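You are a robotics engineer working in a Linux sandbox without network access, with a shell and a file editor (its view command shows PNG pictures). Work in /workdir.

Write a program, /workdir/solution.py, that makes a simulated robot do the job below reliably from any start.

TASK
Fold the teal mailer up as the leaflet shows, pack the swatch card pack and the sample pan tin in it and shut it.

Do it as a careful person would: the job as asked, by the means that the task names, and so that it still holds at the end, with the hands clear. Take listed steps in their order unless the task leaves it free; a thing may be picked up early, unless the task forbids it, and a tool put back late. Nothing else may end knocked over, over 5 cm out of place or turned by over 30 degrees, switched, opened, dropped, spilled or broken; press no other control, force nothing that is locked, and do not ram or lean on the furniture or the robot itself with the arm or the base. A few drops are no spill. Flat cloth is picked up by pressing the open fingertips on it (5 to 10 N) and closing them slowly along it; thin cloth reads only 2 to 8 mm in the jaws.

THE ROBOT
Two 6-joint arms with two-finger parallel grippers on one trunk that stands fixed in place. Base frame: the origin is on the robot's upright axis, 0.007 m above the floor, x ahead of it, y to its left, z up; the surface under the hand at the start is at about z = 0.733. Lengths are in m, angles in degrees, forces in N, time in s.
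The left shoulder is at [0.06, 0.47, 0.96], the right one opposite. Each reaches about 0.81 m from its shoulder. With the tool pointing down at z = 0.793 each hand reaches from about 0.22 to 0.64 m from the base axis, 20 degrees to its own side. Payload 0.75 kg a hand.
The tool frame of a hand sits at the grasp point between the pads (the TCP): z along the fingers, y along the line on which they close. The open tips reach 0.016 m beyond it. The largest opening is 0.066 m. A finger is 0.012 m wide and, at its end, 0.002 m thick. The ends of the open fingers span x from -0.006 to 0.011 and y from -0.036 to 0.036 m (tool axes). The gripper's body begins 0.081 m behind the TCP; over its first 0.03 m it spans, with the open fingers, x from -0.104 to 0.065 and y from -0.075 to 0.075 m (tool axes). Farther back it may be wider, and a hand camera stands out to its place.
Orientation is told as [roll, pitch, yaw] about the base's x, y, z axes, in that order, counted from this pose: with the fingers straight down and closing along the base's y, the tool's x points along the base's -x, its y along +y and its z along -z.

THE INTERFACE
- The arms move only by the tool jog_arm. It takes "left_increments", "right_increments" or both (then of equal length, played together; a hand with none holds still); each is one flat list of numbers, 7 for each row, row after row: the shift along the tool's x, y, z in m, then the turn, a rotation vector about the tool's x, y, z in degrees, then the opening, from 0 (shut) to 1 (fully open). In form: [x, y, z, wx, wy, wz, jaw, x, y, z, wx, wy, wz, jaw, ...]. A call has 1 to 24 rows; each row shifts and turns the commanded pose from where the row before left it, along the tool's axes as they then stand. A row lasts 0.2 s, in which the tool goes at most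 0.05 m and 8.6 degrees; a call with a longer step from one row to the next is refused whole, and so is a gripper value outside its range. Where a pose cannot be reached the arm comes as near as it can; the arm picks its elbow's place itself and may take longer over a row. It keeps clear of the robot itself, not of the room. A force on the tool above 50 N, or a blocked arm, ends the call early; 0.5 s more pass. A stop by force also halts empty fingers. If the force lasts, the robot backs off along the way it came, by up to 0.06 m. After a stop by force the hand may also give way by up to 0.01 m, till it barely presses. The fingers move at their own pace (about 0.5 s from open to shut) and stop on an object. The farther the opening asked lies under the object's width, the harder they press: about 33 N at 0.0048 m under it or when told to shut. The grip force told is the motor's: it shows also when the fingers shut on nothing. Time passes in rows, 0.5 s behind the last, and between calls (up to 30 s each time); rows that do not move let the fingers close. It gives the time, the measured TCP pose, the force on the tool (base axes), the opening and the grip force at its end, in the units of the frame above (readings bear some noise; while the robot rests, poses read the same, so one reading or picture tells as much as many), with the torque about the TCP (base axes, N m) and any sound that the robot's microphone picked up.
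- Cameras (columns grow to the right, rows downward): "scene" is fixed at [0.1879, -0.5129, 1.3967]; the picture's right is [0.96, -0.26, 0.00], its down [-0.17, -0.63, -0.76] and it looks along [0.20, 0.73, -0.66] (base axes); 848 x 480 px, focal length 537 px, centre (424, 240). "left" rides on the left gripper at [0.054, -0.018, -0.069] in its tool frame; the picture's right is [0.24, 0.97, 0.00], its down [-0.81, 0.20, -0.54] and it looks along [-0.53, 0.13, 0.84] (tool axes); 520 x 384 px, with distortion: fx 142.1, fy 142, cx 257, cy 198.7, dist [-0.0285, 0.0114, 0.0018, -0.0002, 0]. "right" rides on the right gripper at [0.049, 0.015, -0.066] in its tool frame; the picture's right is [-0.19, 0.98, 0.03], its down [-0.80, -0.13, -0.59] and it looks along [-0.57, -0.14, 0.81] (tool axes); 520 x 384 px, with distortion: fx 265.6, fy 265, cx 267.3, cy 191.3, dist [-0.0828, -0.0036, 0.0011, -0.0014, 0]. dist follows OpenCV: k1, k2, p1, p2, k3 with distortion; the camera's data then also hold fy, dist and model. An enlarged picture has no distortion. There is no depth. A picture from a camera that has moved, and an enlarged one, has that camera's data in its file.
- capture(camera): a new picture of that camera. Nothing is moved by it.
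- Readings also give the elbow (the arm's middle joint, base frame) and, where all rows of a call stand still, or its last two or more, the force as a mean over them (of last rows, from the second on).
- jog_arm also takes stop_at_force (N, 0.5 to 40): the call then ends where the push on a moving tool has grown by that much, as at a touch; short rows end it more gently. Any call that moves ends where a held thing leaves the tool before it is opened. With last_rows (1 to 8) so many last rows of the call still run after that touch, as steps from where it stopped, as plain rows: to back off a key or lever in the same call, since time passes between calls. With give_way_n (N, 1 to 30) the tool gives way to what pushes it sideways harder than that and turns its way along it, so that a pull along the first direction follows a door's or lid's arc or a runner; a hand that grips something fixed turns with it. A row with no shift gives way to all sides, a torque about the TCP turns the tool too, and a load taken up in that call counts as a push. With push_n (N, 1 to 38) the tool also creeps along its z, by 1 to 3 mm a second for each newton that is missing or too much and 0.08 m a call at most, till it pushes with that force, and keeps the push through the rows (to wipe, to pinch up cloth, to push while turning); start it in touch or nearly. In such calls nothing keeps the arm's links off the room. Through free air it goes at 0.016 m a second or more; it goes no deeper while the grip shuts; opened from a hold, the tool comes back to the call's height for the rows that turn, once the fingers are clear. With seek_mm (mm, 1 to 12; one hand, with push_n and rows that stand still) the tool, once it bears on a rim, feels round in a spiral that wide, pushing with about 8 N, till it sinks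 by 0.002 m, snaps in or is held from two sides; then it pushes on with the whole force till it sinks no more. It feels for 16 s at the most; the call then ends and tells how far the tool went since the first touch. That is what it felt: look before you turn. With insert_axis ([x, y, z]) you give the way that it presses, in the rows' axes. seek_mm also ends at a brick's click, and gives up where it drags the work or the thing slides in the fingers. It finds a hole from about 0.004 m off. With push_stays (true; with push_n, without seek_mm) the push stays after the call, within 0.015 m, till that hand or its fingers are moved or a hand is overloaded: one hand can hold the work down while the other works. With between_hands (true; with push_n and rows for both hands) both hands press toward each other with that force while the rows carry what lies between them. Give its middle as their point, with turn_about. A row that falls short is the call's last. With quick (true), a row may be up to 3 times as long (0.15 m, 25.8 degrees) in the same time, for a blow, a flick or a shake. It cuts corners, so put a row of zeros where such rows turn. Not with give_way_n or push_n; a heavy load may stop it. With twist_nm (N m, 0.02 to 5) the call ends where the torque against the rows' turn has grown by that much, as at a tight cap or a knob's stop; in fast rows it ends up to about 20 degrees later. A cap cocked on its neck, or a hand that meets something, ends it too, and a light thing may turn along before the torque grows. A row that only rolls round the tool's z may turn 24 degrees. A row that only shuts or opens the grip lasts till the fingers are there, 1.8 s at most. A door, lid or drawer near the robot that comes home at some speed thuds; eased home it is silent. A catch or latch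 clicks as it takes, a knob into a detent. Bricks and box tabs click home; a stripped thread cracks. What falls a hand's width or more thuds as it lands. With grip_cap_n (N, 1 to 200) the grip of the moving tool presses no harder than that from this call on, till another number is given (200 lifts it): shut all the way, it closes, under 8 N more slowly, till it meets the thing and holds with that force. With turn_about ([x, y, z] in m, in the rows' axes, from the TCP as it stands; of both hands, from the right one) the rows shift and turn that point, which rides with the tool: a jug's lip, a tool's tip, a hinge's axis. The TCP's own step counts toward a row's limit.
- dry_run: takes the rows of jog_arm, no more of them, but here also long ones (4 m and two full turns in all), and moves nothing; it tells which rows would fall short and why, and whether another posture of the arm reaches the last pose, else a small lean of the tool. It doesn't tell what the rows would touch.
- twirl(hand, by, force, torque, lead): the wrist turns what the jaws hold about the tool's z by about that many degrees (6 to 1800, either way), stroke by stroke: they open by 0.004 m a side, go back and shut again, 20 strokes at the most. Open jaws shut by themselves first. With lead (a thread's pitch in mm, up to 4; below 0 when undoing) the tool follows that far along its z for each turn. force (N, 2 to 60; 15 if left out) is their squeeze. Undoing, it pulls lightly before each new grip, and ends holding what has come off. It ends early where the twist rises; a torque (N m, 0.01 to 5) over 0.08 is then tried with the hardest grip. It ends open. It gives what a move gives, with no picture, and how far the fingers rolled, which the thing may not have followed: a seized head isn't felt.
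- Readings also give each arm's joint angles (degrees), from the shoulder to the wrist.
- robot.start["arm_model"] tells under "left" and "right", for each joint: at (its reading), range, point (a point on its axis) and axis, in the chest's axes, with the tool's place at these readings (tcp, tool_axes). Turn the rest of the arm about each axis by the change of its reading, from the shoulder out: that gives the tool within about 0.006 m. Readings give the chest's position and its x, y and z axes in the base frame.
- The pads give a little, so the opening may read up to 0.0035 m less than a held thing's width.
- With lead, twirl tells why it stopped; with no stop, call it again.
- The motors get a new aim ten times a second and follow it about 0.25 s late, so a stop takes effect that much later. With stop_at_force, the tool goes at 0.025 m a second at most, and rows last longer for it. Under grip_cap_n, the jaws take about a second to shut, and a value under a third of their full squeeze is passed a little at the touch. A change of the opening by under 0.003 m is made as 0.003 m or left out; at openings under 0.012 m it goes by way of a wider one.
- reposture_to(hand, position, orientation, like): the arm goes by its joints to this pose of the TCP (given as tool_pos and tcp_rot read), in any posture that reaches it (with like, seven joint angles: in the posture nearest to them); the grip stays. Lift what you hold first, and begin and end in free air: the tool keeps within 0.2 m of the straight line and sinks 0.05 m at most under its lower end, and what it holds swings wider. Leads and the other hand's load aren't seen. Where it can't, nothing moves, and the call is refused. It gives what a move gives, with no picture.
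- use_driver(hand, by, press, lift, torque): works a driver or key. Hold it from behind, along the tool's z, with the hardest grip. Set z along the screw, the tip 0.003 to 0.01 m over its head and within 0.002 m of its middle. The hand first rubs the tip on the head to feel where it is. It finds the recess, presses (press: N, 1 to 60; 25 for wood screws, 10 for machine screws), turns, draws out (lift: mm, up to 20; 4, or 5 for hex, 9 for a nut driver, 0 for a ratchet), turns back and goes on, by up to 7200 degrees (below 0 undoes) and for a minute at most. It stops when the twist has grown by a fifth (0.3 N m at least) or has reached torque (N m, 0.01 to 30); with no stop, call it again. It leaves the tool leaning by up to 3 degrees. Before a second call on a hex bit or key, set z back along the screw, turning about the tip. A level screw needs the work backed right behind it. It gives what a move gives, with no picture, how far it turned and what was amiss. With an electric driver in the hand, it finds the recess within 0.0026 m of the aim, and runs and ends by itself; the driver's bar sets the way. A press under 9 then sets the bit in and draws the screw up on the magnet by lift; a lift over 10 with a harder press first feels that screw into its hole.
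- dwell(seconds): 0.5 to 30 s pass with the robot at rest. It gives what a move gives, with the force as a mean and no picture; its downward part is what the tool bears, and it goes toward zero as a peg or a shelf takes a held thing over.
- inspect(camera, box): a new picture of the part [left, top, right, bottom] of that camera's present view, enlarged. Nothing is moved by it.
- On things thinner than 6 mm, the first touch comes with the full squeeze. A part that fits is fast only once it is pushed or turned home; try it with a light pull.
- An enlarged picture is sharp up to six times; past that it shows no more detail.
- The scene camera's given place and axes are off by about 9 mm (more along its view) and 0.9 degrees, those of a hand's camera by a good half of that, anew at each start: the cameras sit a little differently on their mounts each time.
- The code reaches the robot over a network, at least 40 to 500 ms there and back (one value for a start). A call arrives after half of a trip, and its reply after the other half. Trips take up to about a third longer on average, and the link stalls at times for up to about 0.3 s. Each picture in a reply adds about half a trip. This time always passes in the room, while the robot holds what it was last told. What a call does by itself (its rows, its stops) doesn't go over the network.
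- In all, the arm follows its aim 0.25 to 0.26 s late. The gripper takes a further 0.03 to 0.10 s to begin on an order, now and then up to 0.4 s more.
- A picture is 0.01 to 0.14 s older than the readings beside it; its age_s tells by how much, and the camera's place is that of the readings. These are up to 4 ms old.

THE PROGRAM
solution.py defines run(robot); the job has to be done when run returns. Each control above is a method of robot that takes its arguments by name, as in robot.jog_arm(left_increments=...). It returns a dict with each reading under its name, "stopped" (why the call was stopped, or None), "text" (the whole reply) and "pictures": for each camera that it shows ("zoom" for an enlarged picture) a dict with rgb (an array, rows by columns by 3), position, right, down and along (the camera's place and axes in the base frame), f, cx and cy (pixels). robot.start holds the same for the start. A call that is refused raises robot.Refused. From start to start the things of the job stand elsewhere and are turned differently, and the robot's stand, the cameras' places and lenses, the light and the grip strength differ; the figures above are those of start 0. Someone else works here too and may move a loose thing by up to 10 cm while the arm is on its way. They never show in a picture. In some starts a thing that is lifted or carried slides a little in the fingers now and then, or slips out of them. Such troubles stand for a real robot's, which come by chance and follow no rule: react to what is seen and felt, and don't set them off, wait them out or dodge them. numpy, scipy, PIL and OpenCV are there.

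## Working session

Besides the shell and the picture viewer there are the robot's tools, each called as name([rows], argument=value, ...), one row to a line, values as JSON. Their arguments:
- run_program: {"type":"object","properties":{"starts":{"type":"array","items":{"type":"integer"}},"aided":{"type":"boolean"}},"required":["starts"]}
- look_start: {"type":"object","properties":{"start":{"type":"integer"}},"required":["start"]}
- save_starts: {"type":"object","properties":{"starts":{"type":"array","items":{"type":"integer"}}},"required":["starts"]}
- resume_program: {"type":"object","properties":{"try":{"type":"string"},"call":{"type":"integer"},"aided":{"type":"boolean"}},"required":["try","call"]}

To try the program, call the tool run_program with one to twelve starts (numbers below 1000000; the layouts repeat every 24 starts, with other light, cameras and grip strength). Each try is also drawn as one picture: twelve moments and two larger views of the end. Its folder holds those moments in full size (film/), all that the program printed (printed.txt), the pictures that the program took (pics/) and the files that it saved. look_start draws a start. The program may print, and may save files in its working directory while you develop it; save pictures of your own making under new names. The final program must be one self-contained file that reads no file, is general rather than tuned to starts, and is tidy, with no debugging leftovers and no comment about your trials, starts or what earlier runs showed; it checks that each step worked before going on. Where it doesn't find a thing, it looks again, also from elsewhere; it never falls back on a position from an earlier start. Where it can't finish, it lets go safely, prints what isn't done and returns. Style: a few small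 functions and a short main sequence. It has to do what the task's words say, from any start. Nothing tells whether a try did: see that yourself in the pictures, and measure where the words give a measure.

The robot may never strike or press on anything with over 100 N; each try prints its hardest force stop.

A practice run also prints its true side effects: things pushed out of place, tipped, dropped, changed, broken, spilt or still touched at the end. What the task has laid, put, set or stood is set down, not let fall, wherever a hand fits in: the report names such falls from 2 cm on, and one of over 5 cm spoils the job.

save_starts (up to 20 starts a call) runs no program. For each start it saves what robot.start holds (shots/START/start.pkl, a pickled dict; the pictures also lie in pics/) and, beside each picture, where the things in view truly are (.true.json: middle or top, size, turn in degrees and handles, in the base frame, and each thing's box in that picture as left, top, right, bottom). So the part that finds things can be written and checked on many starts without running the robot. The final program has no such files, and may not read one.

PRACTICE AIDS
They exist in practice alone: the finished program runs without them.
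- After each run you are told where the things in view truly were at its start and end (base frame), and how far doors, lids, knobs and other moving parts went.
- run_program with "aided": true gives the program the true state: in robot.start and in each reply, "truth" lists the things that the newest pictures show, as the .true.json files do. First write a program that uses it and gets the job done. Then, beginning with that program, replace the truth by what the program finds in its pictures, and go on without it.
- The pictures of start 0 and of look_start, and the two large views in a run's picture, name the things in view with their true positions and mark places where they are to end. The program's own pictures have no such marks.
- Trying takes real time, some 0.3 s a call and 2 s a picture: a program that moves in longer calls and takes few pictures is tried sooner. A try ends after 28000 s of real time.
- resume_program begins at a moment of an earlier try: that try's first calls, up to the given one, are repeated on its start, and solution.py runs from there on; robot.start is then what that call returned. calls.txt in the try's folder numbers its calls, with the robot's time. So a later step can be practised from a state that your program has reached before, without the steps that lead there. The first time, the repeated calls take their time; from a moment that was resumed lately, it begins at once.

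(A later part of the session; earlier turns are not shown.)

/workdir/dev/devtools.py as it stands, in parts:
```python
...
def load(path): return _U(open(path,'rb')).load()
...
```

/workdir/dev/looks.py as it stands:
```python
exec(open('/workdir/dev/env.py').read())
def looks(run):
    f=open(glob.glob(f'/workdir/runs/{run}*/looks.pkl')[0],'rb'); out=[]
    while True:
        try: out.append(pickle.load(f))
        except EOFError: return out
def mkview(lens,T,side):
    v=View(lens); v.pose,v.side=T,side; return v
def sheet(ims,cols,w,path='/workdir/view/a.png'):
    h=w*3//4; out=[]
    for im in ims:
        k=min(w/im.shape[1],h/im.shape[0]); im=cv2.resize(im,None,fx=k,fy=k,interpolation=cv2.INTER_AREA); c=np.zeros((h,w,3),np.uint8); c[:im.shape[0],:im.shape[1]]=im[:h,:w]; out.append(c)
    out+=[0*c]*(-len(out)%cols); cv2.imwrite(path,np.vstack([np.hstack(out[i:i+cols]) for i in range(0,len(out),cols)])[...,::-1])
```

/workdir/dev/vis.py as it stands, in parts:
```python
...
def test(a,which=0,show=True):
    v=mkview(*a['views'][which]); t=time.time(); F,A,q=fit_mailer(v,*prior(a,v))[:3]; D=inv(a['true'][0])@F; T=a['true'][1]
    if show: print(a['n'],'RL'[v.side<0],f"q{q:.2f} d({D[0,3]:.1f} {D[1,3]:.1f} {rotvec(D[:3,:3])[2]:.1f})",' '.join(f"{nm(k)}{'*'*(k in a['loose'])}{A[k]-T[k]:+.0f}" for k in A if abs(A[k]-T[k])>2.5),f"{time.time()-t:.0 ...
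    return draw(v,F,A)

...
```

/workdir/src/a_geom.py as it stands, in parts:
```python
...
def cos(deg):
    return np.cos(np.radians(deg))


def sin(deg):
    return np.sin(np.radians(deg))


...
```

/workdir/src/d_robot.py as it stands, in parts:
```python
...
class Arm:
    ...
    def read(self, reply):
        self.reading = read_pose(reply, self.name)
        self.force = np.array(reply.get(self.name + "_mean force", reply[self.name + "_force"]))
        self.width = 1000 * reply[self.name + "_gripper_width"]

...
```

```bash
cd /workdir && ./lx 070 1 441 491 150 | grep -v '^#' | awk 'NR>6' ; echo; ./lx 070 20 421 475 150 | grep -v '^#' | awk 'NR>6'
```

```text
447 R(175 -27 8) e(0 -1 2) F(-2 6 -1) w66 box(0 0 0 y0 t0) 
448 R(159 -30 8) e(12 3 1) F(23 -13 18) w66 box(0 0 0 y0 t0) 
449 R(159 -30 13) e(12 3 -4) F(12 1 -3) w66 box(0 0 0 y0 t0) 
450 R(131 -27 55) e(2 3 0) F(7 -6 3) w66 box(0 0 0 y0 t0) Rinn=56 Rout=2 Rtop=12
452 R(151 -27 71) e(1 0 0) F(-5 6 -4) w66 box(0 0 0 y0 t0) Rinn=30 Rout=0 Rtop=0
453 R(126 1 211) e(1 1 1) F(3 -8 0) w66 box(0 0 0 y0 t0) 
456 [raise_side] R(214 0 45) e(-1 -2 -3) F(-1 2 3) w0 box(1 0 0 y0 t0) 
457 R(213 0 5) e(-1 -1 1) F(3 -5 4) w0 box(1 0 0 y0 t0) 
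459 R(54 0 89) e(0 1 3) F(5 -6 4) w0 box(1 0 0 y0 t0) Rbe=88 Rinn=60 Rout=79 Rtop=11
461 R(200 0 80) e(-1 -1 -2) F(-3 7 -6) w0 box(1 0 0 y0 t0) Rinn=35 Rout=44 Rtop=1
463 R(126 1 211) e(1 1 2) F(3 -9 -1) w66 box(1 0 0 y0 t0) Rbe=86
466 [crease_top] R(190 0 60) e(-1 -2 0) F(-1 2 3) w0 box(1 0 0 y0 t0) 
467 R(150 0 40) e(0 0 0) F(3 -5 3) w0 box(1 0 0 y0 t0) 
469 R(81 0 72) e(1 1 0) F(5 -6 2) w0 box(1 0 0 y0 t0) Rbe=90 Rout=90
470 R(68 0 53) e(-2 4 9) F(6 -5 11) w0 box(1 0 0 y0 t0) Rbe=94 Rfe=98 Rinn=57 Rtop=55
472 R(145 0 50) e(-1 1 1) F(0 2 3) w0 box(1 0 0 y0 t0) Rbe=86 Rfe=90 Rinn=36 Rout=43 Rtop=33
474 [roll_inner] R(69 -12 73) e(2 2 0) F(6 -5 4) w66 box(1 0 0 y0 t0) Rbe=89 Rout=86 back=84
476 R(75 0 17) e(0 5 6) F(-3 3 3) w20 box(1 0 0 y0 t0) Rinn=87 Rout=90 Rtop=79
477 R(79 0 17) e(2 5 6) F(-5 4 -1) w8 box(1 0 0 y0 t0) Rinn=111 Rtop=69
478 [latch_inner] R(78 0 11) e(-3 3 5) F(7 -4 4) w24 box(1 0 0 y0 t0) Rinn=99 Rout=89 Rtop=66
479 R(79 0 11) e(-2 2 3) F(-5 3 0) w24 box(1 0 0 y0 t0) Rinn=102
480 R(80 0 11) e(0 3 3) F(-6 3 0) w8 box(1 0 0 y0 t0) Rinn=112 Rout=90 Rtop=69
481 R(80 0 11) e(0 3 3) F(-6 3 0) w8 box(1 0 0 y0 t0) 
482 R(80 0 11) e(0 3 3) F(-6 4 0) w9 box(1 0 0 y0 t0) 
483 R(80 0 7) e(0 2 7) F(5 -5 10) w9 box(1 0 0 y0 t0) 
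484 R(80 0 3) e(0 3 9) F(13 -10 16) w9 box(1 0 0 y0 t0) 
485 R(80 0 -1) e(0 5 11) F(14 -10 16) w9 box(1 0 0 y0 t0) Rinn=110
486 R(80 0 11) e(1 3 -1) F(-10 8 -3) w9 box(2 -1 0 y0 t0) Rtop=70
487 R(80 0 11) e(2 2 1) F(-6 5 -6) w30 box(2 -1 0 y0 t0) Rinn=103 Rtop=66
488 R(80 0 81) e(-1 1 1) F(0 -1 -5) w30 box(2 -1 0 y0 t0) Rbe=86 Rinn=65 Rout=52 Rtop=40
490 R(126 1 211) e(0 1 3) F(3 -8 -1) w66 box(2 -1 0 y0 t0) 

427 R(175 -27 8) e(0 -1 2) F(-4 4 -2) w66 box(0 0 0 y0 t0) 
428 R(160 -30 8) e(11 5 1) F(20 -7 12) w66 box(-1 0 0 y1 t0) 
429 R(160 -30 13) e(11 5 -3) F(12 0 -2) w66 box(-1 0 0 y1 t0) 
430 R(131 -27 55) e(3 1 0) F(9 -6 2) w66 box(-2 1 0 y1 t0) Rinn=15 Rout=10 Rtop=35
432 R(151 -27 71) e(-1 1 -1) F(-6 6 -4) w66 box(-2 1 0 y1 t0) Rinn=0 Rout=0 Rtop=17
433 R(126 2 212) e(1 -1 -1) F(3 -7 0) w66 box(-1 1 0 y1 t0) 
436 [raise_side] R(214 0 45) e(-2 -1 -1) F(-1 2 3) w0 box(1 -1 0 y0 t0) 
437 R(213 0 5) e(-1 0 0) F(3 -5 4) w0 box(1 -1 0 y0 t0) 
439 R(54 0 89) e(2 3 2) F(8 -5 2) w0 box(0 -1 0 y0 t0) Rbe=90 Rfe=90 Rinn=9 Rout=90 Rtop=35 back=83
441 R(200 0 80) e(0 0 0) F(-4 5 -6) w0 box(0 0 0 y0 t0) Rfe=88 Rinn=2 Rout=51 Rtop=19
443 R(126 2 212) e(1 2 4) F(4 -8 -1) w66 box(0 0 0 y0 t0) Rbe=84
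446 [crease_top] R(190 0 60) e(1 0 -2) F(-1 2 3) w0 box(1 -1 0 y0 t0) 
447 R(150 0 40) e(-2 0 0) F(4 -5 4) w0 box(1 -1 0 y0 t0) 
448 R(150 0 40) e(-1 -1 -2) F(4 -6 4) w0 box(1 -1 0 y0 t0) 
449 R(150 0 40) e(1 0 -2) F(3 -5 2) w0 box(1 -1 0 y0 t0) 
450 R(150 0 40) e(0 1 2) F(4 -6 4) w0 box(1 -1 0 y0 t0) 
451 R(150 0 40) e(0 1 2) F(4 -6 2) w0 box(1 -1 0 y0 t0) 
453 R(81 0 72) e(1 1 3) F(6 -6 4) w0 box(1 -1 0 y0 t0) Rbe=89 Rfe=89 Rout=90
454 R(68 0 53) e(-1 4 10) F(6 -6 8) w0 box(0 -1 0 y1 t0) Rbe=92 Rfe=94 Rinn=8 Rtop=84
456 R(145 0 50) e(0 -2 1) F(-1 0 3) w0 box(1 -1 0 y1 t0) Rbe=84 Rfe=88 Rinn=2 Rout=52 Rtop=52
458 [roll_inner] R(69 -12 73) e(1 1 1) F(6 -6 2) w66 box(1 -1 0 y1 t0) Rbe=89 Rfe=89 Rout=87
460 R(75 0 17) e(-1 2 6) F(-7 3 5) w22 box(1 -1 0 y1 t0) Rinn=68 Rout=89 Rtop=94 back=85
461 R(79 0 17) e(2 2 6) F(-4 3 -1) w8 box(1 -1 0 y1 t0) Rinn=109 Rtop=71
462 [latch_inner] R(78 0 11) e(0 2 5) F(7 -3 3) w24 box(1 -1 0 y1 t0) 
463 R(79 0 11) e(0 2 4) F(-8 6 1) w25 box(1 -1 0 y1 t0) 
464 R(80 0 11) e(1 2 4) F(-8 5 0) w8 box(1 -1 0 y1 t0) front=87
465 R(80 0 11) e(1 2 4) F(-5 5 0) w8 box(1 -1 0 y1 t0) 
466 R(80 0 11) e(2 1 4) F(-6 4 0) w9 box(1 -1 0 y0 t0) 
467 R(80 0 7) e(2 2 8) F(6 -3 10) w9 box(1 -1 0 y0 t0) 
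468 R(80 0 3) e(2 3 8) F(10 -5 10) w9 box(1 -1 0 y0 t0) Rinn=103 Rtop=78
469 R(80 0 -1) e(1 4 8) F(9 -4 10) w9 box(1 -1 0 y0 t0) Rinn=100 Rtop=80
470 R(80 0 11) e(2 2 -4) F(-7 5 -2) w9 box(2 -2 0 y0 t1) back=88 front=88 heard: click
471 R(80 0 11) e(3 2 -2) F(-5 4 -6) w30 box(2 -2 1 y0 t1) 
472 R(80 0 81) e(3 2 1) F(1 0 -5) w30 box(2 -2 0 y0 t1) 
474 R(126 2 212) e(2 1 3) F(4 -8 -1) w66 box(2 -2 0 y0 t1) 
```

```bash
cd /workdir && cat dev/env.py | head -30; cat > dev/t_latch.py <<'E'
import sys,pickle,glob,re
import numpy as np
def moves(d):
    f=open(d+'/moves.pkl','rb')
    while True:
        try: yield pickle.load(f)
        except EOFError: return
def tab(A,s,L=58.6):
    o,t,i=np.radians([A['outer',s],A['top',s],A['inner',s]])
    p=np.array([83.3,1.5])
    for l,a in((58,o),(6.8,o+t),(L,o+t+i)): p=p+l*np.array([np.cos(a),np.sin(a)])
    return p
if __name__=='__main__':
  for d in sys.argv[1:]:
    out='';n=0;last=None;seen={1:0,-1:0}
    for name,paths,hands,before,after in moves(d):
        w=name.split()[1].split(':')[0]; s=list(paths)[0]; A=after[1]
        if w=='roll_inner' and last!=w:
            seen[s]+=1
            if seen[s]<3: B=before[1]; out+=f"\n{d[5:]} {'RL'[s<0]} rest t{B['top',s]:.0f} i{B['inner',s]:.0f}:"
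            prev=None
        if w in('roll_inner','latch_inner') and seen[s]<3:
            p=tab(A,s)
            if p[0]>50 and p[1]<10 and (prev is None or abs(p-prev).max()>.15): out+=f" {p[0]:.1f},{p[1]:.1f}"; prev=p
        last=w
    print(out[1:])
E
python3 dev/t_latch.py runs/065_* runs/070_* | cut -c1-200
```

```text
import glob
for _f in sorted(glob.glob('/workdir/src/[a-y]_*.py'))+['/workdir/dev/devtools.py','/workdir/dev/coll.py']: exec(compile(open(_f).read(),_f,'exec'))
B0=pose([385,0,742],rot(-90*Z))
def at(p,R,tip=(2.6,0,16),B=B0): return B@pose(p,R)@pose(-np.array(tip,float))

065_start13 R rest t51 i17: 60.3,4.8 77.0,3.2 62.9,5.1 62.6,5.2 77.0,3.3 77.0,2.8 76.9,2.3 75.8,2.3
065_start13 L rest t45 i21: 56.9,3.8 67.8,3.5 62.4,4.0 63.3,3.6 77.1,3.4 77.0,3.1 76.9,2.2 75.8,2.2

065_start15 R rest t51 i18: 61.8,3.6 77.0,3.3 62.3,5.2 61.3,5.4 77.0,3.3 76.9,2.8 76.9,2.1 75.8,2.2
065_start15 L rest t51 i19: 56.7,3.8 63.9,3.6 61.8,3.7 77.0,3.3 76.9,2.6 77.0,2.0 75.8,2.1
065_start16 R rest t49 i21: 58.5,3.7 77.0,3.2 61.3,5.5 62.0,5.2 77.0,3.3 76.9,2.2 75.7,2.3

065_start18 R rest t49 i18: 57.8,3.8 62.5,3.6 61.3,3.7 77.0,3.2 77.0,2.9 77.0,2.2 77.0,2.0 75.8,2.1
065_start18 L rest t48 i21: 55.4,3.8 59.6,3.7 60.4,4.6 60.7,4.2 77.0,3.2 77.0,2.7 77.0,2.0 75.8,2.1
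065_start2 R rest t51 i18: 58.1,3.7 69.2,3.4 63.4,4.0 64.2,3.6 77.0,3.3 76.9,2.9 77.0,2.1 75.7,2.2
065_start2 L rest t52 i19: 55.2,3.8 61.6,3.7 59.7,3.7 77.0,3.2 77.0,2.9 76.9,2.1 75.8,2.2

065_start9 R rest t52 i15: 56.6,3.7 77.0,3.2 75.3,3.3 77.0,3.2 77.0,2.8 76.9,2.1 75.7,2.1
065_start9 L rest t53 i20: 58.2,3.7 77.0,3.2 62.7,4.4 77.0,3.2 77.0,2.8 76.9,2.0 75.8,2.1
070_start0 R rest t55 i14: 57.9,3.7 76.9,3.2 62.8,4.5 64.0,4.0 77.0,3.3 77.0,2.2 75.7,2.2
070_start0 L rest t48 i22: 55.9,3.8 59.7,3.7 59.2,3.7 59.4,3.7 77.0,3.2 77.0,2.1 75.7,2.2
070_start1 R rest t33 i36: 62.5,3.9 76.9,3.3 62.2,6.1 64.4,5.4 77.1,3.4 76.9,3.4 76.9,3.2 66.3,4.9
070_start1 R rest t40 i65: 63.5,6.0 77.0,3.6 64.4,5.7 66.4,5.2 77.0,3.8 77.0,3.7 65.7,5.4
070_start12 R rest t57 i2: 56.7,3.7 77.0,3.1 75.3,3.3 77.0,3.2 77.0,2.4 76.9,2.1 75.8,2.2
070_start12 L rest t58 i2: 57.0,3.8 77.1,3.1 75.3,3.3 77.0,3.2 77.1,3.0 76.9,2.1 75.8,2.1


070_start17 R rest t56 i9: 56.5,3.7 64.3,3.6 61.5,4.2 61.8,4.1 77.0,3.2 76.9,3.0 77.0,2.7 75.8,2.6 75.8,2.5
070_start20 R rest t52 i2: 58.1,3.7 77.0,3.1 75.4,3.3 77.0,3.2 77.0,2.4 77.0,2.1 75.8,2.2
070_start20 L rest t1 i62: 64.3,8.2 76.9,4.5 62.1,8.5 63.5,8.0 77.0,4.4 76.9,4.3 65.5,6.7
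070_start20 L rest t34 i74: 65.1,7.0 77.0,4.4 65.9,6.6 66.8,6.4 77.0,4.4 77.0,4.2 66.2,6.5
070_start3 R rest t57 i5: 56.3,3.8 77.0,3.2 63.3,4.3 76.9,3.3 76.9,2.9 76.9,2.2 75.8,2.1
070_start3 L rest t58 i4: 57.0,3.8 77.0,3.2 75.4,3.3 77.1,3.2 76.9,2.1 75.8,2.1

070_start5 R rest t36 i39: 62.8,3.8 76.9,3.3 60.9,6.3 62.6,5.6 77.1,3.3 77.0,2.9 64.7,5.5
070_start5 R rest t42 i66: 63.8,5.6 77.1,3.3 66.2,4.8 65.0,5.1 77.0,3.3 76.9,2.5 76.9,2.7 75.8,2.9
070_start5 L rest t29 i42: 63.6,6.8 76.9,4.5 65.6,6.4 64.9,6.6 76.9,4.5 76.8,4.4 76.9,4.2 66.1,6.2
070_start5 L rest t34 i70: 64.0,7.0 77.0,4.5 63.4,7.1 63.7,7.0 76.9,4.5 76.8,4.4 77.0,4.3 65.7,6.3
070_start6 R rest t33 i40: 60.7,6.2 77.0,3.5 62.9,6.5 63.6,6.2 77.0,3.9 63.1,6.6
070_start6 R rest t37 i69: 63.3,6.7 77.0,4.3 64.6,6.3 64.4,6.4 77.0,4.3
070_start6 L rest t4 i56: 66.0,7.2 61.2,8.9 61.4,8.7 75.8,4.9 76.9,4.6 75.7,4.6 75.0,4.6 74.2,4.7
```

```bash
cd /workdir && for d in runs/065_* runs/070_*; do echo -n "${d:5}: "; grep -E "click|latch_inner [RL]|press_top [RL]" $d/steps.txt | head -9 | sed -E 's/ !! ([0-9]+) heard: click/C\1/; s/^([0-9]+) (l|p)[a-z_]+ ([RL]) q[0-9]+.* [RL]top=([0-9-]+).*/\2\3\1(t\4)/; s/^([0-9]+) (l|p)[a-z_]+ ([RL]) q.*/\2\3\1/' | tr '\n' ' '; echo; done; grep -h "heard" runs/070_*/steps.txt runs/065_*/steps.txt | sed -E 's/.*heard/heard/' | sort | uniq -c
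```

```text
065_start12: 
065_start13: lR465(t78) C470 pR473(t82) C535 lL541(t80) pL551(t80) 
065_start14: 
065_start15: C425 lR431(t79) pR438(t85) C506 lL512(t81) pL521(t94) 
065_start16: lR716(t79) C723 pR726(t80) 
065_start17: 
065_start18: C447 | stops so far: 1, the hardest at 54 N lR453(t80) pR461(t93) C551 | stops so far: 1, the hardest at 54 N lL557(t81) pL566(t81) 
065_start2: C405 lR411(t80) pR421(t80) C484 lL490(t80) pL501(t94) 
065_start20: 
065_start9: C504 lR510(t80) pR520(t94) C583 lL589(t80) pL597(t81) 
070_start0: lR521(t79) C525 pR529(t93) lL595(t80) C599 pL603(t94) 
070_start1: lR491(t40) lR519(t40) lR546(t40) lR611(t40) pR619(t40) lR646(t40) lR674(t40) lR736(t40) pR744(t40) 
070_start12: C608 lR614(t80) pR624(t94) C688 lL694(t80) pL703(t89) 
070_start14: 
070_start16: 
070_start17: lR454(t77) C459 pR463(t94) 
070_start20: C470 lR475(t80) pR483(t89) lL701(t34) pL709(t34) lL740(t34) pL751(t34) 
070_start3: lR431(t80) C439 pR443(t94) C507 lL513(t80) pL525(t90) 
070_start4: 
070_start5: lR429(t42) pR438(t42) lR467(t73) C471 pR475(t87) lL662(t29) lL692(t30) lL704(t30) lL734(t34) 
070_start6: lR506(t37) lR518(t37) lR530(t-0) lR682(t37) pR694(t37) pR706(t37) pR717(t37) 
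070_start9: 
     18 heard: click
      2 heard: click | stops so far: 1, the hardest at 54 N
```

```bash
cd /workdir && for s in 4 9 14; do echo "== $s"; head -34 runs/070_start$s/steps.txt | cut -c1-130; done
```

```text
== 4
CK fold_walls 35 t92
48 set_out round [315 -22 -102] err [-1 0 0] [318 -300 -102]89 [420 235 -118]87
75 set_out round [315 -23 -102] err [0 0 0] [297 -304 -60]88 [420 235 -118]87
103 set_out round [315 -23 -102] err [0 0 0] [296 -305 -59]89 [471 318 0]86
106 drag R q85
155 set_out round [317 -21 -101] err [-1 0 0] [297 -305 -60]89 [471 318 0]86
158 drag R q85
193 set_out round [392 -17 -92] err [1 2 0] [297 -304 -60]89 [471 318 0]86
205 hold_flat L q93
224 lift_edge L q93 Lbe=31
 !! 229 left hand out of reach, : row 9 (row 9: joint 2 at its end ; short by 0.004 m and 0.0 degrees)
229 free_hands a pose was out of reach @work:1503 start_wall:957
251 fold_walls round [398 -17 -94] err [0 1 0] [297 -304 -59]89 [471 318 0]86
254 work L q93 Rinn=-0(+6)
267 set_out round [399 -16 -95] err [0 2 0] [297 -304 -59]89 [471 318 0]86
271 drag R q71 lid=-0(+4)
285 set_out round [399 -16 -95] err [0 2 0] [297 -304 -59]89 [471 318 0]86
289 drag R q73 lid=-0(+5)
338 set_out round [401 -16 -94] err [1 2 0] [297 -304 -60]89 [471 318 0]86
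342 drag R q72 lid=0(+6)
356 set_out round [401 -14 -94] err [-1 2 0] [297 -304 -59]89 [471 318 0]86
360 drag R q74 lid=0(+6)
385 set_out round [398 -17 -94] err [2 2 0] [297 -304 -59]89 [471 318 0]86
389 drag R q71 lid=0(+7)
403 set_out round [398 -17 -94] err [2 2 0] [296 -305 -60]88 [471 318 0]86
407 drag R q71 lid=0(+7)
421 set_out round [398 -17 -94] err [2 2 0] [297 -304 -59]89 [471 318 0]86
425 drag R q73 lid=0(+7)
454 set_out round [398 -20 -94] err [1 2 -1] [297 -305 -59]89 [471 318 0]86
465 hold_flat L q92
485 lift_edge L q92 d [0 2 -1]
 !! 488 left hand out of reach, : row 2 (row 2: joint 2 at its end ; short by 0.009 m and 0.0 degrees)
488 free_hands a pose was out of reach @work:1503 start_wall:956
510 fold_walls round [403 -15 -95] err [0 2 -1] [297 -304 -60]89 [471 318 0]86
== 9
CK fold_walls 36 t107
49 set_out round [315 31 -107] err [-1 2 0] [442 251 -85]87 [213 -364 179]80
74 set_out round [314 30 -107] err [1 1 0] [474 325 2]83 [213 -364 179]80
77 drag R q92
108 set_out round [325 -7 -81] err [0 0 -1] [474 325 2]83 [213 -364 179]80
112 drag R q88
139 set_out round [325 -9 -81] err [0 1 0] [474 325 2]83 [213 -364 179]80
143 drag R q87
174 set_out round [326 -15 -79] err [-1 -1 0] [474 325 2]83 [213 -364 179]80
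178 drag R q88
206 set_out round [326 -17 -80] err [1 0 0] [474 325 2]83 [213 -364 179]80
210 drag R q87
239 set_out round [325 -18 -80] err [1 1 0] [474 325 2]83 [213 -364 179]80
243 drag R q89
269 set_out round [324 -18 -81] err [0 1 0] [474 325 2]83 [213 -364 179]80
273 drag R q86
298 set_out round [324 -16 -81] err [1 0 0] [474 325 2]83 [213 -364 179]80
302 drag R q84
332 set_out round [325 -17 -81] err [0 1 0] [474 325 2]83 [213 -364 179]80
336 drag R q88
365 set_out round [324 -17 -82] err [1 0 0] [474 325 2]83 [213 -364 179]80
369 drag R q87
396 set_out round [325 -17 -82] err [0 1 0] [474 325 2]83 [213 -364 179]80
400 drag R q87
427 set_out round [324 -19 -82] err [0 0 0] [474 325 2]83 [213 -364 179]80
431 drag R q83
460 set_out round [325 -13 -83] err [-1 0 0] [474 325 2]83 [213 -364 179]80
464 drag R q89
482 free_hands the mailer couldn't be brought within reach of both hands @hold_flat:1420 set_out:1410
501 fold_walls round [325 -17 -82] err [-1 0 0] [474 325 2]83 [213 -364 179]80
504 work L q92 Rinn=-0(+4)
517 set_out round [325 -18 -82] err [-1 0 0] [474 325 2]83 [213 -364 179]80
521 drag R q80
549 set_out round [326 -17 -82] err [0 0 0] [474 325 2]83 [213 -364 179]80
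== 14
CK fold_walls 36 t92
49 set_out round [341 19 -103] err [0 1 0] [309 -276 119]91 [328 346 -13]88
76 set_out round [341 19 -103] err [0 1 0] [297 -282 105]90 [328 346 -13]88
80 drag L q90
121 set_out round [354 21 -92] err [1 2 0] [297 -282 105]90 [328 345 -13]88
133 hold_flat L q91
150 lift_edge L q93 Lbe=29
166 start_wall L q90 back=42
184 set_out round [355 30 -91] err [0 0 1] [297 -282 106]90 [328 345 -13]88
188 drag L q92
214 set_out round [372 21 -95] err [1 1 1] [297 -282 106]91 [328 345 -13]88
218 drag L q91
245 set_out round [374 21 -96] err [-1 1 0] [297 -282 104]91 [328 345 -13]88
249 drag L q91
277 set_out round [377 20 -96] err [0 2 0] [297 -282 105]90 [328 345 -13]88
281 drag L q91
308 set_out round [378 18 -96] err [1 1 0] [297 -282 106]90 [328 345 -13]88
312 drag L q92
343 set_out round [380 19 -96] err [1 2 0] [297 -282 105]91 [328 345 -13]87
347 drag L q91
382 set_out round [404 16 -85] err [0 2 0] [297 -282 105]90 [328 345 -13]88
386 drag L q92 back=39
412 set_out round [400 18 -83] err [1 1 1] [297 -282 105]90 [328 345 -12]88
416 drag L q90
446 set_out round [400 20 -84] err [0 1 0] [297 -282 105]90 [328 345 -13]88
450 drag L q89
480 set_out round [400 22 -84] err [0 2 0] [297 -282 105]90 [328 345 -13]88
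484 drag L q92
537 set_out round [401 20 -84] err [0 1 0] [297 -282 104]90 [328 346 -13]88
541 drag L q90
571 set_out round [400 20 -83] err [2 1 1] [297 -282 106]90 [328 346 -13]88
575 drag L q91
604 set_out round [399 20 -83] err [1 1 0] [297 -282 105]91 [328 346 -13]88
608 drag L q91
```

```bash
cd /workdir && ./lx 070 9 112 127 120 | grep -v '^#'; echo; ./lx 070 14 218 233 120 | grep -v '^#'; echo; ./lx 070 4 106 143 120 | grep -v '^#' | tail -22; grep -n -A22 "^def probe" runs/065_start9/solution.py | cut -c1-150 | head -50
```

```text
113 [probe] R(69 0 14) e(1 0 1) F(4 -4 2) w0 box(-1 -1 1 y1 t0) 
114 R(69 0 6) e(0 0 1) F(3 -2 2) w0 box(-1 -1 1 y1 t0) 
115 R(69 0 -2) e(-1 1 5) F(6 -6 9) w0 box(-1 0 0 y1 t0) 
116 R(77 0 14) e(0 0 -1) F(-6 7 -5) w0 box(1 -1 1 y1 t0) 
117 R(77 0 6) e(2 -1 -1) F(1 -1 3) w0 box(1 -1 1 y1 t0) 
118 R(77 0 6) e(-3 1 1) F(0 1 3) w0 box(1 -1 1 y1 t0) 
119 R(77 0 6) e(1 -1 -1) F(-2 1 3) w0 box(1 -1 1 y1 t0) 
120 R(77 0 6) e(1 0 0) F(-1 1 3) w0 box(1 -1 1 y1 t0) 
121 R(77 0 -2) e(1 -1 2) F(4 -4 8) w0 box(1 -1 1 y1 t0) 
122 [slide] R(77 1 0) e(-2 -1 1) F(6 -7 2) w0 box(-2 -1 1 y0 t0) 
125 [drag] R(33 -9 60) e(0 0 0) F(0 0 -3) w0 box(-36 -41 1 y22 t0) 
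127 [look_for_items] R(350 21 255) e(1 -3 1) F(-4 6 1) w66 box(-36 -41 1 y22 t0) 

219 [probe] L(-85 0 14) e(0 0 -3) F(2 1 3) w0 box(1 0 0 y0 t0) 
220 L(-85 0 6) e(-1 0 -3) F(1 0 2) w0 box(1 0 0 y0 t0) 
221 L(-85 0 6) e(0 -3 -2) F(2 2 2) w0 box(1 0 0 y0 t0) 
222 L(-85 0 6) e(0 0 1) F(3 2 2) w0 box(1 0 0 y0 t0) 
223 L(-85 0 -2) e(1 1 5) F(-2 -4 11) w0 box(1 1 0 y0 t0) 
224 L(-76 0 14) e(-1 1 0) F(0 -1 -5) w0 box(1 1 0 y0 t0) 
225 L(-76 0 6) e(1 3 2) F(-2 -1 2) w0 box(1 1 0 y0 t0) 
226 L(-76 0 6) e(0 -1 0) F(-7 -5 2) w0 box(1 1 0 y0 t0) 
227 L(-76 0 -2) e(0 -1 2) F(-7 -8 6) w0 box(1 1 0 y0 t0) 
228 [slide] L(-75 7 0) e(1 -2 1) F(-6 -7 3) w0 box(2 2 0 y0 t0) 
231 [drag] L(-75 23 60) e(1 1 0) F(-1 -1 -4) w0 box(2 34 0 y11 t0) 
232 [look_for_items] R(426 85 251) e(2 1 -1) F(-3 5 3) w66 box(2 34 0 y11 t0) 

121 R(75 0 6) e(1 0 1) F(8 -3 2) w0 box(0 0 1 y0 t0) 
122 R(75 0 6) e(-1 -2 1) F(7 -4 4) w0 box(0 0 1 y0 t0) 
123 R(75 0 6) e(0 -1 0) F(5 -3 3) w0 box(0 0 1 y0 t0) 
124 R(75 0 -2) e(-2 0 5) F(7 -3 10) w0 box(0 0 0 y0 t0) 
125 R(79 0 14) e(-1 1 0) F(-9 4 -4) w0 box(1 1 1 y0 t0) 
126 R(79 0 6) e(1 1 2) F(1 0 3) w0 box(1 1 1 y0 t0) 
127 R(79 0 6) e(0 1 -3) F(-2 1 3) w0 box(1 1 1 y0 t0) 
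128 R(79 0 6) e(0 -1 -2) F(-3 1 2) w0 box(1 1 1 y0 t0) 
129 R(79 0 6) e(0 0 -1) F(0 0 1) w0 box(1 1 1 y0 t0) 
130 R(79 0 -2) e(-1 0 5) F(2 0 14) w0 box(0 0 0 y0 t0) 
131 R(73 0 14) e(0 -2 2) F(1 -1 -5) w0 box(0 0 0 y0 t0) 
132 R(73 0 6) e(-5 0 6) F(-1 0 3) w0 box(0 0 0 y0 t0) 
133 R(73 0 6) e(3 -1 -3) F(8 -3 3) w0 box(0 0 1 y0 t0) 
134 R(73 0 6) e(2 -1 -1) F(8 -2 2) w0 box(0 0 1 y0 t0) 
135 R(73 0 6) e(0 1 -1) F(9 -3 2) w0 box(0 0 1 y0 t0) 
136 R(73 0 -2) e(-3 1 5) F(8 -3 10) w0 box(-3 2 0 y0 t0) 
137 R(81 0 14) e(-1 2 -1) F(-9 4 -4) w0 box(-1 1 1 y1 t0) 
138 R(81 0 6) e(-1 1 0) F(-2 0 2) w0 box(-1 1 1 y1 t0) 
139 R(81 0 6) e(0 -1 0) F(-2 1 3) w0 box(-1 1 1 y1 t0) 
140 R(81 0 -2) e(-1 -1 5) F(1 0 13) w0 box(-3 2 1 y1 t0) 
141 [drag] R(81 0 58) e(0 0 0) F(0 0 -5) w0 box(-1 1 1 y1 t0) 
143 [look_for_items] R(372 62 252) e(3 -1 0) F(-4 7 2) w66 box(-1 1 1 y1 t0) 
1342:def probe(job, s, T):
1343-    """Presses the shut fingertips down at a pose on the mailer. Gives the height at which they stop."""
1344-    job.rig.move({s: job.frame @ pose(14 * Z) @ T}, {s: 0})
1345-    job.rig.settle(s, job.frame @ pose(7 * Z) @ T)
1346-    job.rig.move({s: [job.frame @ pose(-1.5 * Z) @ T] * 2}, step=2)
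1347-    return job.hand(s)[2, 3]
1348-
1349-
1350-def enter_slot(job, s, T):
1351-    """Feels about a pose on the mailer till the shut fingertips sink into the slot there."""
1352-    beside = probe(job, s, pose(-8 * X) @ T)
1353-    return any(probe(job, s, pose(dx * X) @ T) < beside - 1.5 for dx in (0.3, -1.7, 2.3, -3.7, 4.3))
1354-
1355-
1356-def reached(s, held, frames):
1357-    return list(takewhile(lambda frame: slack(s, frame @ held) > 0, frames))
1358-
1359-
1360-def slide(job, s, T, frames):
1361-    """Takes the mailer through poses by the fingertips in its slot, making up for their play as the pictures show it."""
1362-    rig, held = job.rig, T
1363-    for part in (*np.array_split(frames, 1 + len(frames) // 8), frames[-1:], frames[-1:]):
1364-        if not (part := reached(s, held, part)):
```

```bash
cd /workdir && sed -n 1,175p src/c_vision.py; grep -n -A26 "^def search_mailer" runs/065_start9/solution.py | cut -c1-170
```

```text
# ---------------------------------------------------------------- pictures

class View:
    """A picture with its lens model and the camera's pose."""

    def __init__(self, picture):
        self.lens = picture
        u, _, v = np.linalg.svd(np.c_[picture["right"], picture["down"], picture["along"]])
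        self.told = self.pose = pose(1000 * np.array(picture["position"]), u @ v)
        self.rgb = cv2.GaussianBlur(picture["rgb"].astype(np.float32), (0, 0), 0.8)
        red, cyan = self.rgb[..., 0], self.rgb[..., 1:].mean(2)
        self.teal = (cyan - red) / (cyan + 15) > 0.2
        self.dark = (self.rgb.max(2) < 70) & ~self.teal
        bright = self.rgb.max(2)
        drab = np.uint8((2 * bright - self.rgb.min(2) < 0.6 * np.percentile(bright[::4, ::4], 90)) & ~self.teal)
        self.robot = cv2.dilate(cv2.erode(drab, np.ones((7, 7))), np.ones((11, 11))) > 0
        self.card = np.where(self.robot, 0, np.where(self.teal, 1, -1)).astype(np.float32)  # yes, no or hidden
        self.size = np.array(self.teal.shape[::-1])

    def pixels(self, local):
        """Pixels of points in the camera's frame, and which of them are in the picture."""
        xy = local[:, :2] / np.maximum(local[:, 2:], 1)
        seen = local[:, 2] > 10
        if "dist" in self.lens:
            k1, k2, p1, p2, _ = self.lens["dist"]
            x, y = np.clip(xy, -3, 3).T
            r2 = x * x + y * y
            seen &= (r2 < 4) & (1 + 3 * k1 * r2 + 5 * k2 * r2 ** 2 > 0.35)
            gain = 1 + k1 * r2 + k2 * r2 ** 2
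            xy = np.c_[x * gain + 2 * p1 * x * y + p2 * (r2 + 2 * x * x),
                       y * gain + 2 * p2 * x * y + p1 * (r2 + 2 * y * y)]
        uv = xy * [self.lens["f"], self.lens.get("fy", self.lens["f"])] + [self.lens["cx"] - 0.5, self.lens["cy"] - 0.5]
        return uv, seen & (uv > 3).all(1) & (uv < self.size - 4).all(1)

    def project(self, points):
        return self.pixels(carry(inv(self.pose), points))

    def sample(self, image, uv, seen):
        """The image's values at these pixels, and zero where they aren't seen."""
        u, v = np.where(seen[:, None], uv + 0.5, 0).astype(int).T
        return (image[v, u].T * seen).T

    def evidence(self):
        """+1 on teal card, -1 on anything else, 0 where the robot may be in the way."""
        return np.where(self.teal, 1.0, np.where(self.dark, 0.0, -1.0))

    def profiles(self, local, tangents, normals, reach):
        """Colours across model edges (camera frame): pixels, image normals, offsets, colours, which are seen."""
        uv, seen = self.pixels(local)
        along = self.pixels(local + tangents)[0] - uv
        across = np.c_[along[:, 1], -along[:, 0]] / (norm(along, axis=1, keepdims=True) + 1e-9)
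        across *= np.sign(((self.pixels(local + normals)[0] - uv) * across).sum(1))[:, None]
        offsets = np.arange(-reach, reach + 0.1, 0.5)
        grid = np.clip(uv[:, None] + across[:, None] * offsets[:, None], -10, 2000).astype(np.float32)
        colours = cv2.remap(self.rgb, grid[..., 0], grid[..., 1], cv2.INTER_LINEAR, borderMode=cv2.BORDER_REPLICATE)
        return uv, across, offsets, colours, seen


def plane_grid(xs, ys, z):
    x, y = np.meshgrid(xs, ys, indexing="ij")
    return np.stack([x, y, np.full(x.shape, z)], -1).astype(float)


def match_rim(view, blank, reach):
    """Finds the flat blank's rim (blank: its pose in the camera's frame) within reach pixels of where it should be."""
    turn = blank[:3, :3].T
    uv, across, offsets, colours, found = view.profiles(
        carry(blank, RIM), np.cross(Z, RIM_NORMALS) @ turn, RIM_NORMALS @ turn, reach + 5)
    around = (cv2.dilate(view.teal.astype(np.uint8), np.ones((21, 21))) > 0) & ~view.teal & ~view.dark
    teal, table = np.median(view.rgb[view.teal][::7], 0), unit(np.median(view.rgb[around][::3], 0))
    axis = teal - table * (teal @ table)
    level = colours @ axis / (axis @ teal)
    drop = level[:, :-2] - level[:, 2:]
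    rows, k = np.arange(len(RIM)), 8 + drop[:, 8:-8].argmax(1)
    window = np.arange(-5, 6)
    weight = np.maximum(drop[rows[:, None], k[:, None] + window] - 0.3 * drop[rows, k][:, None], 0)
    shift = offsets[k + 1] + 0.5 * (weight @ window) / (weight.sum(1) + 1e-9)
    found &= (level[rows, k - 7] > 0.4) & (level[rows, k + 9] < 0.25) & (colours[rows, k + 9].max(1) > 80)
    return found, (uv + across * shift[:, None])[found], across[found]


def fit_blank(view, blank, slack):
    """Pose of the flat blank in the camera's frame with its covariance, from a guess up to slack degrees off."""
    if view.teal.sum() < 1500:
        return None
    guess = inv(view.pose) @ blank
    probes = carry(guess, np.vstack([RIM[::2] + d * RIM_NORMALS[::2] for d in (-18, -6, 6, 18)]))
    expected, evidence = np.where(on_blank(carry(inv(guess), probes)), 1, -1), view.evidence()

    def agreement(turn):
        uv, seen = view.pixels(probes @ turn.T)
        return (view.sample(evidence, uv, seen) * expected - 0.5 * seen).sum()

    steps = np.arange(-slack, slack + 0.1, max(1.0, slack / 7))
    fit = pose(R=max((rot([a, b, 0]) for a in steps for b in steps), key=agreement)) @ guess
    for reach in (12, 8, 4, 2):
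        found, uv, across = match_rim(view, fit, reach)
        if found.sum() < 70:
            return None
        result = least_squares(lambda v: ((view.pixels(carry(nudge(v) @ fit, RIM[found]))[0] - uv) * across).sum(1),
                               np.zeros(6), loss="cauchy", f_scale=reach / 4, max_nfev=12)
        fit = nudge(result.x) @ fit
    if np.median(abs(result.fun)) > 0.45:
        return None
    return fit, inv(result.jac.T @ result.jac + 1e-6 * np.eye(6))


def match_edges(view, poses, reach):
    """Seeks the edges of the mailer (poses: its panels' in the camera's frame) within reach pixels.

    Gives (panels, points, pixels, image normals) of those found, how far off each was, and how many were missed."""
    panels, points, along, out = visible_edges(poses)
    uv, across, offsets, colours, seen = view.profiles(fold(poses, panels, points), along, out, reach + 4)
    grid = np.clip(uv[:, None] + across[:, None] * offsets[:, None], -10, 2000).astype(np.float32)
    card = cv2.remap(view.card, grid[..., 0], grid[..., 1], cv2.INTER_NEAREST)
    ends = card[:, 6:-10] - card[:, 7:-9] == 2
    rows, k = np.arange(len(uv)), 8 + np.where(ends, abs(offsets[8:-8]), np.inf).argmin(1)
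    seen &= card[:, abs(offsets) <= 2].all(1)
    found = seen & ends.any(1)
    window = colours[rows[:, None], k[:, None] + np.arange(-6, 5)]
    step = window[:, :1] - window[:, -1:]
    share = np.clip(((window - window[:, -1:]) * step).sum(2) / ((step ** 2).sum(2) + 1), 0, 1)
    shift = offsets[k] - 3.25 + 0.5 * share.sum(1)
    return (panels[found], points[found], (uv + across * shift[:, None])[found], across[found]), shift[found], (seen & ~found).sum()


def coverage(view, corners):
    """How many more pixels of the mailer's silhouette (corners: its panels' in the camera's frame) are teal than are not."""
    uv = np.int32(np.clip(view.pixels(corners)[0] + 0.5, -3000, 3000))
    low, high = np.clip([uv.min(0), uv.max(0)], 0, view.size - 1)
    card = view.card[low[1]:high[1] + 1, low[0]:high[0] + 1]
    mask = np.zeros(card.shape, np.uint8)
    for k in range(len(PANELS)):
        cv2.fillPoly(mask, [np.int32(uv[CORNER_PANELS == k] - low)], 1)
    return (mask * card).sum()


def climb(score, v, free, steps):
    """Raises a score by stepping the free entries of v."""
    best = score(v)
    for step in steps:
        before = None
        while best != before:
            before = best
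            for change in np.vstack([step * np.eye(len(v))[free], -step * np.eye(len(v))[free]]):
                if (value := score(v + change)) > best:
                    best, v = value, v + change
    return v


def search_mailer(views, angles, guesses, table):
    """The mailer's rough pose: the one, from the best of some guesses (x, y, yaw), that covers the teal in the pictures."""
    def score(v):
        return sum(coverage(view, carry(inv(view.pose) @ laid(*v, table), corners)) / view.lens["f"] ** 2 for view in views)

    corners = fold(stack(np.eye(4), angles), CORNER_PANELS, CORNERS)
    best = sorted(guesses, key=score)[-15:]
    return laid(*max((climb(score, np.array(v, float), range(3), (16, 8, 4, 2, 1)) for v in best), key=score), table)


def fit_mailer(view, frame, angles, doubts):
    """Fits the mailer's place to a picture, and the creases named in doubts, which may be about that many degrees off.

    Gives the frame, the angles and the share of its edges that were found."""
    spread = np.r_[40, 40, 1, 0.6, 0.6, 15, list(doubts.values())]
    start = inv(view.pose) @ frame
    pixel = norm(start[:3, 3]) / view.lens["f"]

    def bent(v):
        return {**angles, **{name: angles[name] + d for name, d in zip(doubts, v[6:])}}

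    def poses(v):
        return stack(start @ nudge(v), bent(v))

    def by_shape(v):
312:def search_mailer(views, angles, guesses, table):
313-    """The mailer's rough pose: the one, from the best of some guesses (x, y, yaw), that is teal within and not around."""
314-    def score(v):
315-        return sum(view.sample(view.card, *view.project(carry(laid(*v, table), points))) for view in views) @ signs
316-
317-    within, around = cloud(np.eye(4), angles, 12), cloud(np.eye(4), angles, -12)
318-    around = around[(around[:, 2] < 5) & ~on_blank(around)]
319-    points, signs = np.vstack([within, around]), np.r_[np.ones(len(within)), -np.ones(len(around))]
320-    best = sorted(guesses, key=score)[-20:]
321-    return laid(*max((climb(score, np.array(v, float), range(3), (16, 8, 4, 2, 1)) for v in best), key=score), table)
322-
323-
324-def match_rim(view, blank, reach):
325-    """Finds the flat blank's rim (blank: its pose in the camera's frame) within reach pixels of where it should be."""
326-    turn = blank[:3, :3].T
327-    uv, across, offsets, colours, found = view.profiles(
328-        carry(blank, RIM), np.cross(Z, RIM_NORMALS) @ turn, RIM_NORMALS @ turn, reach + 5)
329-    around = (cv2.dilate(view.teal.astype(np.uint8), np.ones((21, 21))) > 0) & ~view.teal & ~view.dark
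330-    teal, table = np.median(view.rgb[view.teal][::7], 0), unit(np.median(view.rgb[around][::3], 0))
331-    axis = teal - table * (teal @ table)
332-    level = colours @ axis / (axis @ teal)
333-    drop = level[:, :-2] - level[:, 2:]
334-    rows, k = np.arange(len(RIM)), 8 + drop[:, 8:-8].argmax(1)
335-    window = np.arange(-5, 6)
336-    weight = np.maximum(drop[rows[:, None], k[:, None] + window] - 0.3 * drop[rows, k][:, None], 0)
337-    shift = offsets[k + 1] + 0.5 * (weight @ window) / (weight.sum(1) + 1e-9)
338-    found &= (level[rows, k - 7] > 0.4) & (level[rows, k + 9] < 0.25) & (colours[rows, k + 9].max(1) > 80)
```

```bash
cd /workdir && sed -n 175,200p src/c_vision.py; cat dev/vis.py | head -50; ls runs/070_start4/pics | head -5; ls runs/070_start4/pics | wc -l
```

```text
    def by_shape(v):
        return coverage(view, fold(poses(v), CORNER_PANELS, CORNERS)) * pixel ** 2 / 30 - 2 * ((v / spread) ** 2).sum()

    def by_edges(v):
        _, shifts, missed = match_edges(view, poses(v), 4)
        return (1 - (shifts / 4) ** 2).sum() - missed / 2 + by_shape(v)

    def refine(v, reaches):
        for reach in reaches:
            (panels, points, uv, across), _, _ = match_edges(view, poses(v), reach)

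            def misfit(w):
                off = ((view.pixels(fold(poses(w), panels, points))[0] - uv) * across).sum(1) / (reach / 3)
                return np.r_[0.6 * np.sign(off) * np.sqrt(np.log1p(off ** 2)), w / spread]
            v = least_squares(misfit, v + 1e-3, x_scale=spread, max_nfev=200, method="lm", ftol=1e-3).x
        return v

    free = np.flatnonzero(spread > 10)
    v = climb(by_shape, np.zeros(len(spread)), free, (16, 8, 4, 2, 1))
    for _ in range(2):
        for k in free[3:]:
            v = max([v] + [np.r_[v[:k], d, v[k + 1:]] for d in np.arange(-25 - angles[list(doubts)[k - 6]], 31, 3)], key=by_edges)
        v = max((refine(np.r_[v[0], v[1] + d, v[2:]], (6, 4, 2)) for d in (-7, 0, 7)), key=by_edges)
    _, shifts, missed = match_edges(view, poses(v), 2)
    return frame @ nudge(v[:6] * [1, 1, 0, 0, 0, 1]), bent(v), len(shifts) / (len(shifts) + missed + 10)

exec(open('/workdir/dev/looks.py').read())
import sys
def draw(v,frame,angles):
    im=np.ascontiguousarray(v.lens['rgb']).copy(); im[v.robot]//=2; P=stack(inv(v.pose)@frame,angles); pn,pt,_,_=visible_edges(P)
    k=2; im=cv2.resize(im,None,fx=k,fy=k)
    for u in v.pixels(fold(P,pn,pt))[0]: cv2.circle(im,tuple(np.clip(k*u+.5*k,-9,3000).astype(int)),2,(255,0,0),-1)
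    for u in match_edges(v,P,2)[0][2]: cv2.circle(im,tuple((k*u+.5*k).astype(int)),2,(255,255,255),-1)
    return im
def test(a,which=0,show=True):
    v=mkview(*a['views'][which]); t=time.time(); F,A,q=fit_mailer(v,*prior(a,v))[:3]; D=inv(a['true'][0])@F; T=a['true'][1]
    if show: print(a['n'],'RL'[v.side<0],f"q{q:.2f} d({D[0,3]:.1f} {D[1,3]:.1f} {rotvec(D[:3,:3])[2]:.1f})",' '.join(f"{nm(k)}{'*'*(k in a['loose'])}{A[k]-T[k]:+.0f}" for k in A if abs(A[k]-T[k])>2.5),f"{time.time()-t:.0f}s"*(time.time()-t>3))
    return draw(v,F,A)

rng=np.random.default_rng(0); KICK=0
def prior(a,v):
    F,A=a['prior']; A=dict(A); T=a['true'][1]
    if isinstance(a['loose'],dict): d=a['loose']
    else:
        lock=[(n,s) for s in(1,-1) if T['top',s]>75 for n in('outer','top','inner','front ear','back ear')]
        d={k:20 if k in a['loose'] else 1.5 if lock and k in('front','back') else 4 for k in list(PANELS)[1:] if k not in lock and (abs(A[k])>3 or k in a['loose'] or k=='lid')}
    if KICK:
        F=F@nudge(rng.uniform(-1,1,6)*[KICK,KICK,0,0,0,min(KICK/2,25)])
        for k in d: A[k]+=rng.uniform(-1,1)*d[k]*(1 if T['lid']<45 else .1)
    return F,A,d
000_left.json
000_left.png
000_right.json
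000_right.png
000_scene.json
770
```

```bash
cd /workdir && cat dev/looks.py; cat > /tmp/a.py <<'E'
exec(open('/workdir/dev/vis.py').read())
def rd(p):
    f=open(p,'rb')
    while True:
        try: yield pickle.load(f)
        except EOFError: return
ims=[test(a) for a in rd('/workdir/runs/070_start4/looks.pkl') if a['n'] in(106,271)]
cv2.imwrite('/tmp/o.png',cv2.resize(np.hstack(ims),None,fx=.6,fy=.6,interpolation=cv2.INTER_AREA)[...,::-1])
E
python3 /tmp/a.py; grep -h "drag [RL] q" runs/065_*/steps.txt runs/070_*/steps.txt | awk '{print $3,substr($4,1,2)}' | sort | uniq -c
```

```text
exec(open('/workdir/dev/env.py').read())
def looks(run):
    f=open(glob.glob(f'/workdir/runs/{run}*/looks.pkl')[0],'rb'); out=[]
    while True:
        try: out.append(pickle.load(f))
        except EOFError: return out
def mkview(lens,T,side):
    v=View(lens); v.pose,v.side=T,side; return v
def sheet(ims,cols,w,path='/workdir/view/a.png'):
    h=w*3//4; out=[]
    for im in ims:
        k=min(w/im.shape[1],h/im.shape[0]); im=cv2.resize(im,None,fx=k,fy=k,interpolation=cv2.INTER_AREA); c=np.zeros((h,w,3),np.uint8); c[:im.shape[0],:im.shape[1]]=im[:h,:w]; out.append(c)
    out+=[0*c]*(-len(out)%cols); cv2.imwrite(path,np.vstack([np.hstack(out[i:i+cols]) for i in range(0,len(out),cols)])[...,::-1])
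106 R q0.85 d(0.1 -0.5 0.0)  
271 R q0.71 d(-0.7 -0.4 -0.3) lid*+4 Rinn+6 Lout+3 
     50 L q8
     39 L q9
     47 R q1
      3 R q2
     14 R q6
     30 R q7
     49 R q8
     15 R q9
```

View /tmp/o.png

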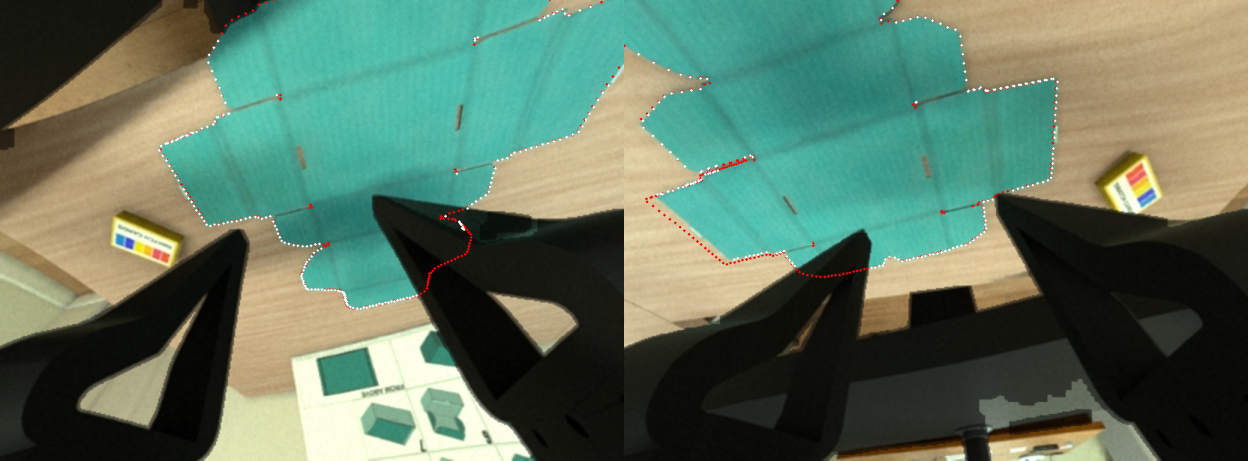

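```bash
cd /workdir && python3 - <<'E'
import json,glob,numpy as np
for n in (4,9,14,0,1,2,3,5,6,7):
    for c in('right','left'):
        f=glob.glob(f'shots/{n}/pics/*_{c}.json')[0]; j=json.load(open(f)); 
        print(n,c,{k:j[k] for k in j if k in('f','fx','dist','cx','focal_px')},end=' ')
    print()
print(j.keys())
E
grep -h "drag R q[12]" runs/070_*/steps.txt -l; grep -c "drag R q[12]" runs/070_*/steps.txt runs/065_*/steps.txt | grep -v ":0"
```

```text
4 right {'f': 165.1, 'cx': 260.1, 'dist': [-0.0785, 0.0217, -0.0014, -0.0, 0]} 4 left {'f': 180.0, 'cx': 266.3, 'dist': [-0.0991, 0.0336, -0.0012, -0.0001, 0]} 
9 right {'f': 251.1, 'cx': 256.8, 'dist': [-0.0534, -0.0082, -0.0014, -0.0001, 0]} 9 left {'f': 170.5, 'cx': 262.5, 'dist': [-0.0734, 0.0259, 0.0006, 0.0004, 0]} 
14 right {'f': 184.1, 'cx': 263.6, 'dist': [-0.0899, 0.0357, -0.0008, -0.0003, 0]} 14 left {'f': 169.0, 'cx': 248.8, 'dist': [-0.0304, 0.0082, 0.0003, 0.0008, 0]} 
0 right {'f': 265.6, 'cx': 267.3, 'dist': [-0.0828, -0.0036, 0.0011, -0.0014, 0]} 0 left {'f': 142.1, 'cx': 257.0, 'dist': [-0.0285, 0.0114, 0.0018, -0.0002, 0]} 
1 right {'f': 201.0, 'cx': 246.8, 'dist': [-0.0939, 0.0095, 0.0001, -0.0014, 0]} 1 left {'f': 166.1, 'cx': 273.9, 'dist': [-0.0358, 0.0034, 0.0003, 0.0005, 0]} 
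2 right {'f': 201.7, 'cx': 258.1, 'dist': [-0.0975, 0.0155, 0.0011, 0.0003, 0]} 2 left {'f': 153.9, 'cx': 262.9, 'dist': [-0.0695, 0.0175, 0.0008, 0.0, 0]} 
3 right {'f': 184.9, 'cx': 254.9, 'dist': [-0.0775, 0.007, 0.0001, -0.0015, 0]} 3 left {'f': 241.7, 'cx': 258.0, 'dist': [-0.0489, -0.0068, -0.0004, -0.0005, 0]} 
5 right {'f': 176.5, 'cx': 244.4, 'dist': [-0.0808, 0.0287, -0.0002, 0.0005, 0]} 5 left {'f': 189.7, 'cx': 254.6, 'dist': [-0.1037, 0.0339, -0.0001, 0.0008, 0]} 
6 right {'f': 174.1, 'cx': 255.0, 'dist': [-0.0285, 0.0075, -0.0008, 0.0018, 0]} 6 left {'f': 168.8, 'cx': 253.6, 'dist': [-0.0925, 0.0229, 0.001, 0.0, 0]} 
7 right {'f': 146.9, 'cx': 259.0, 'dist': [-0.0385, 0.0141, 0.0002, -0.0001, 0]} 7 left {'f': 185.4, 'cx': 252.4, 'dist': [-0.0524, 0.0335, 0.0017, -0.0028, 0]} 
dict_keys(['position', 'right', 'down', 'along', 'f', 'cx', 'cy', 'fy', 'dist', 'model', 'age_s'])
runs/070_start9/steps.txt
runs/070_start9/steps.txt:48
runs/065_start9/steps.txt:2
```

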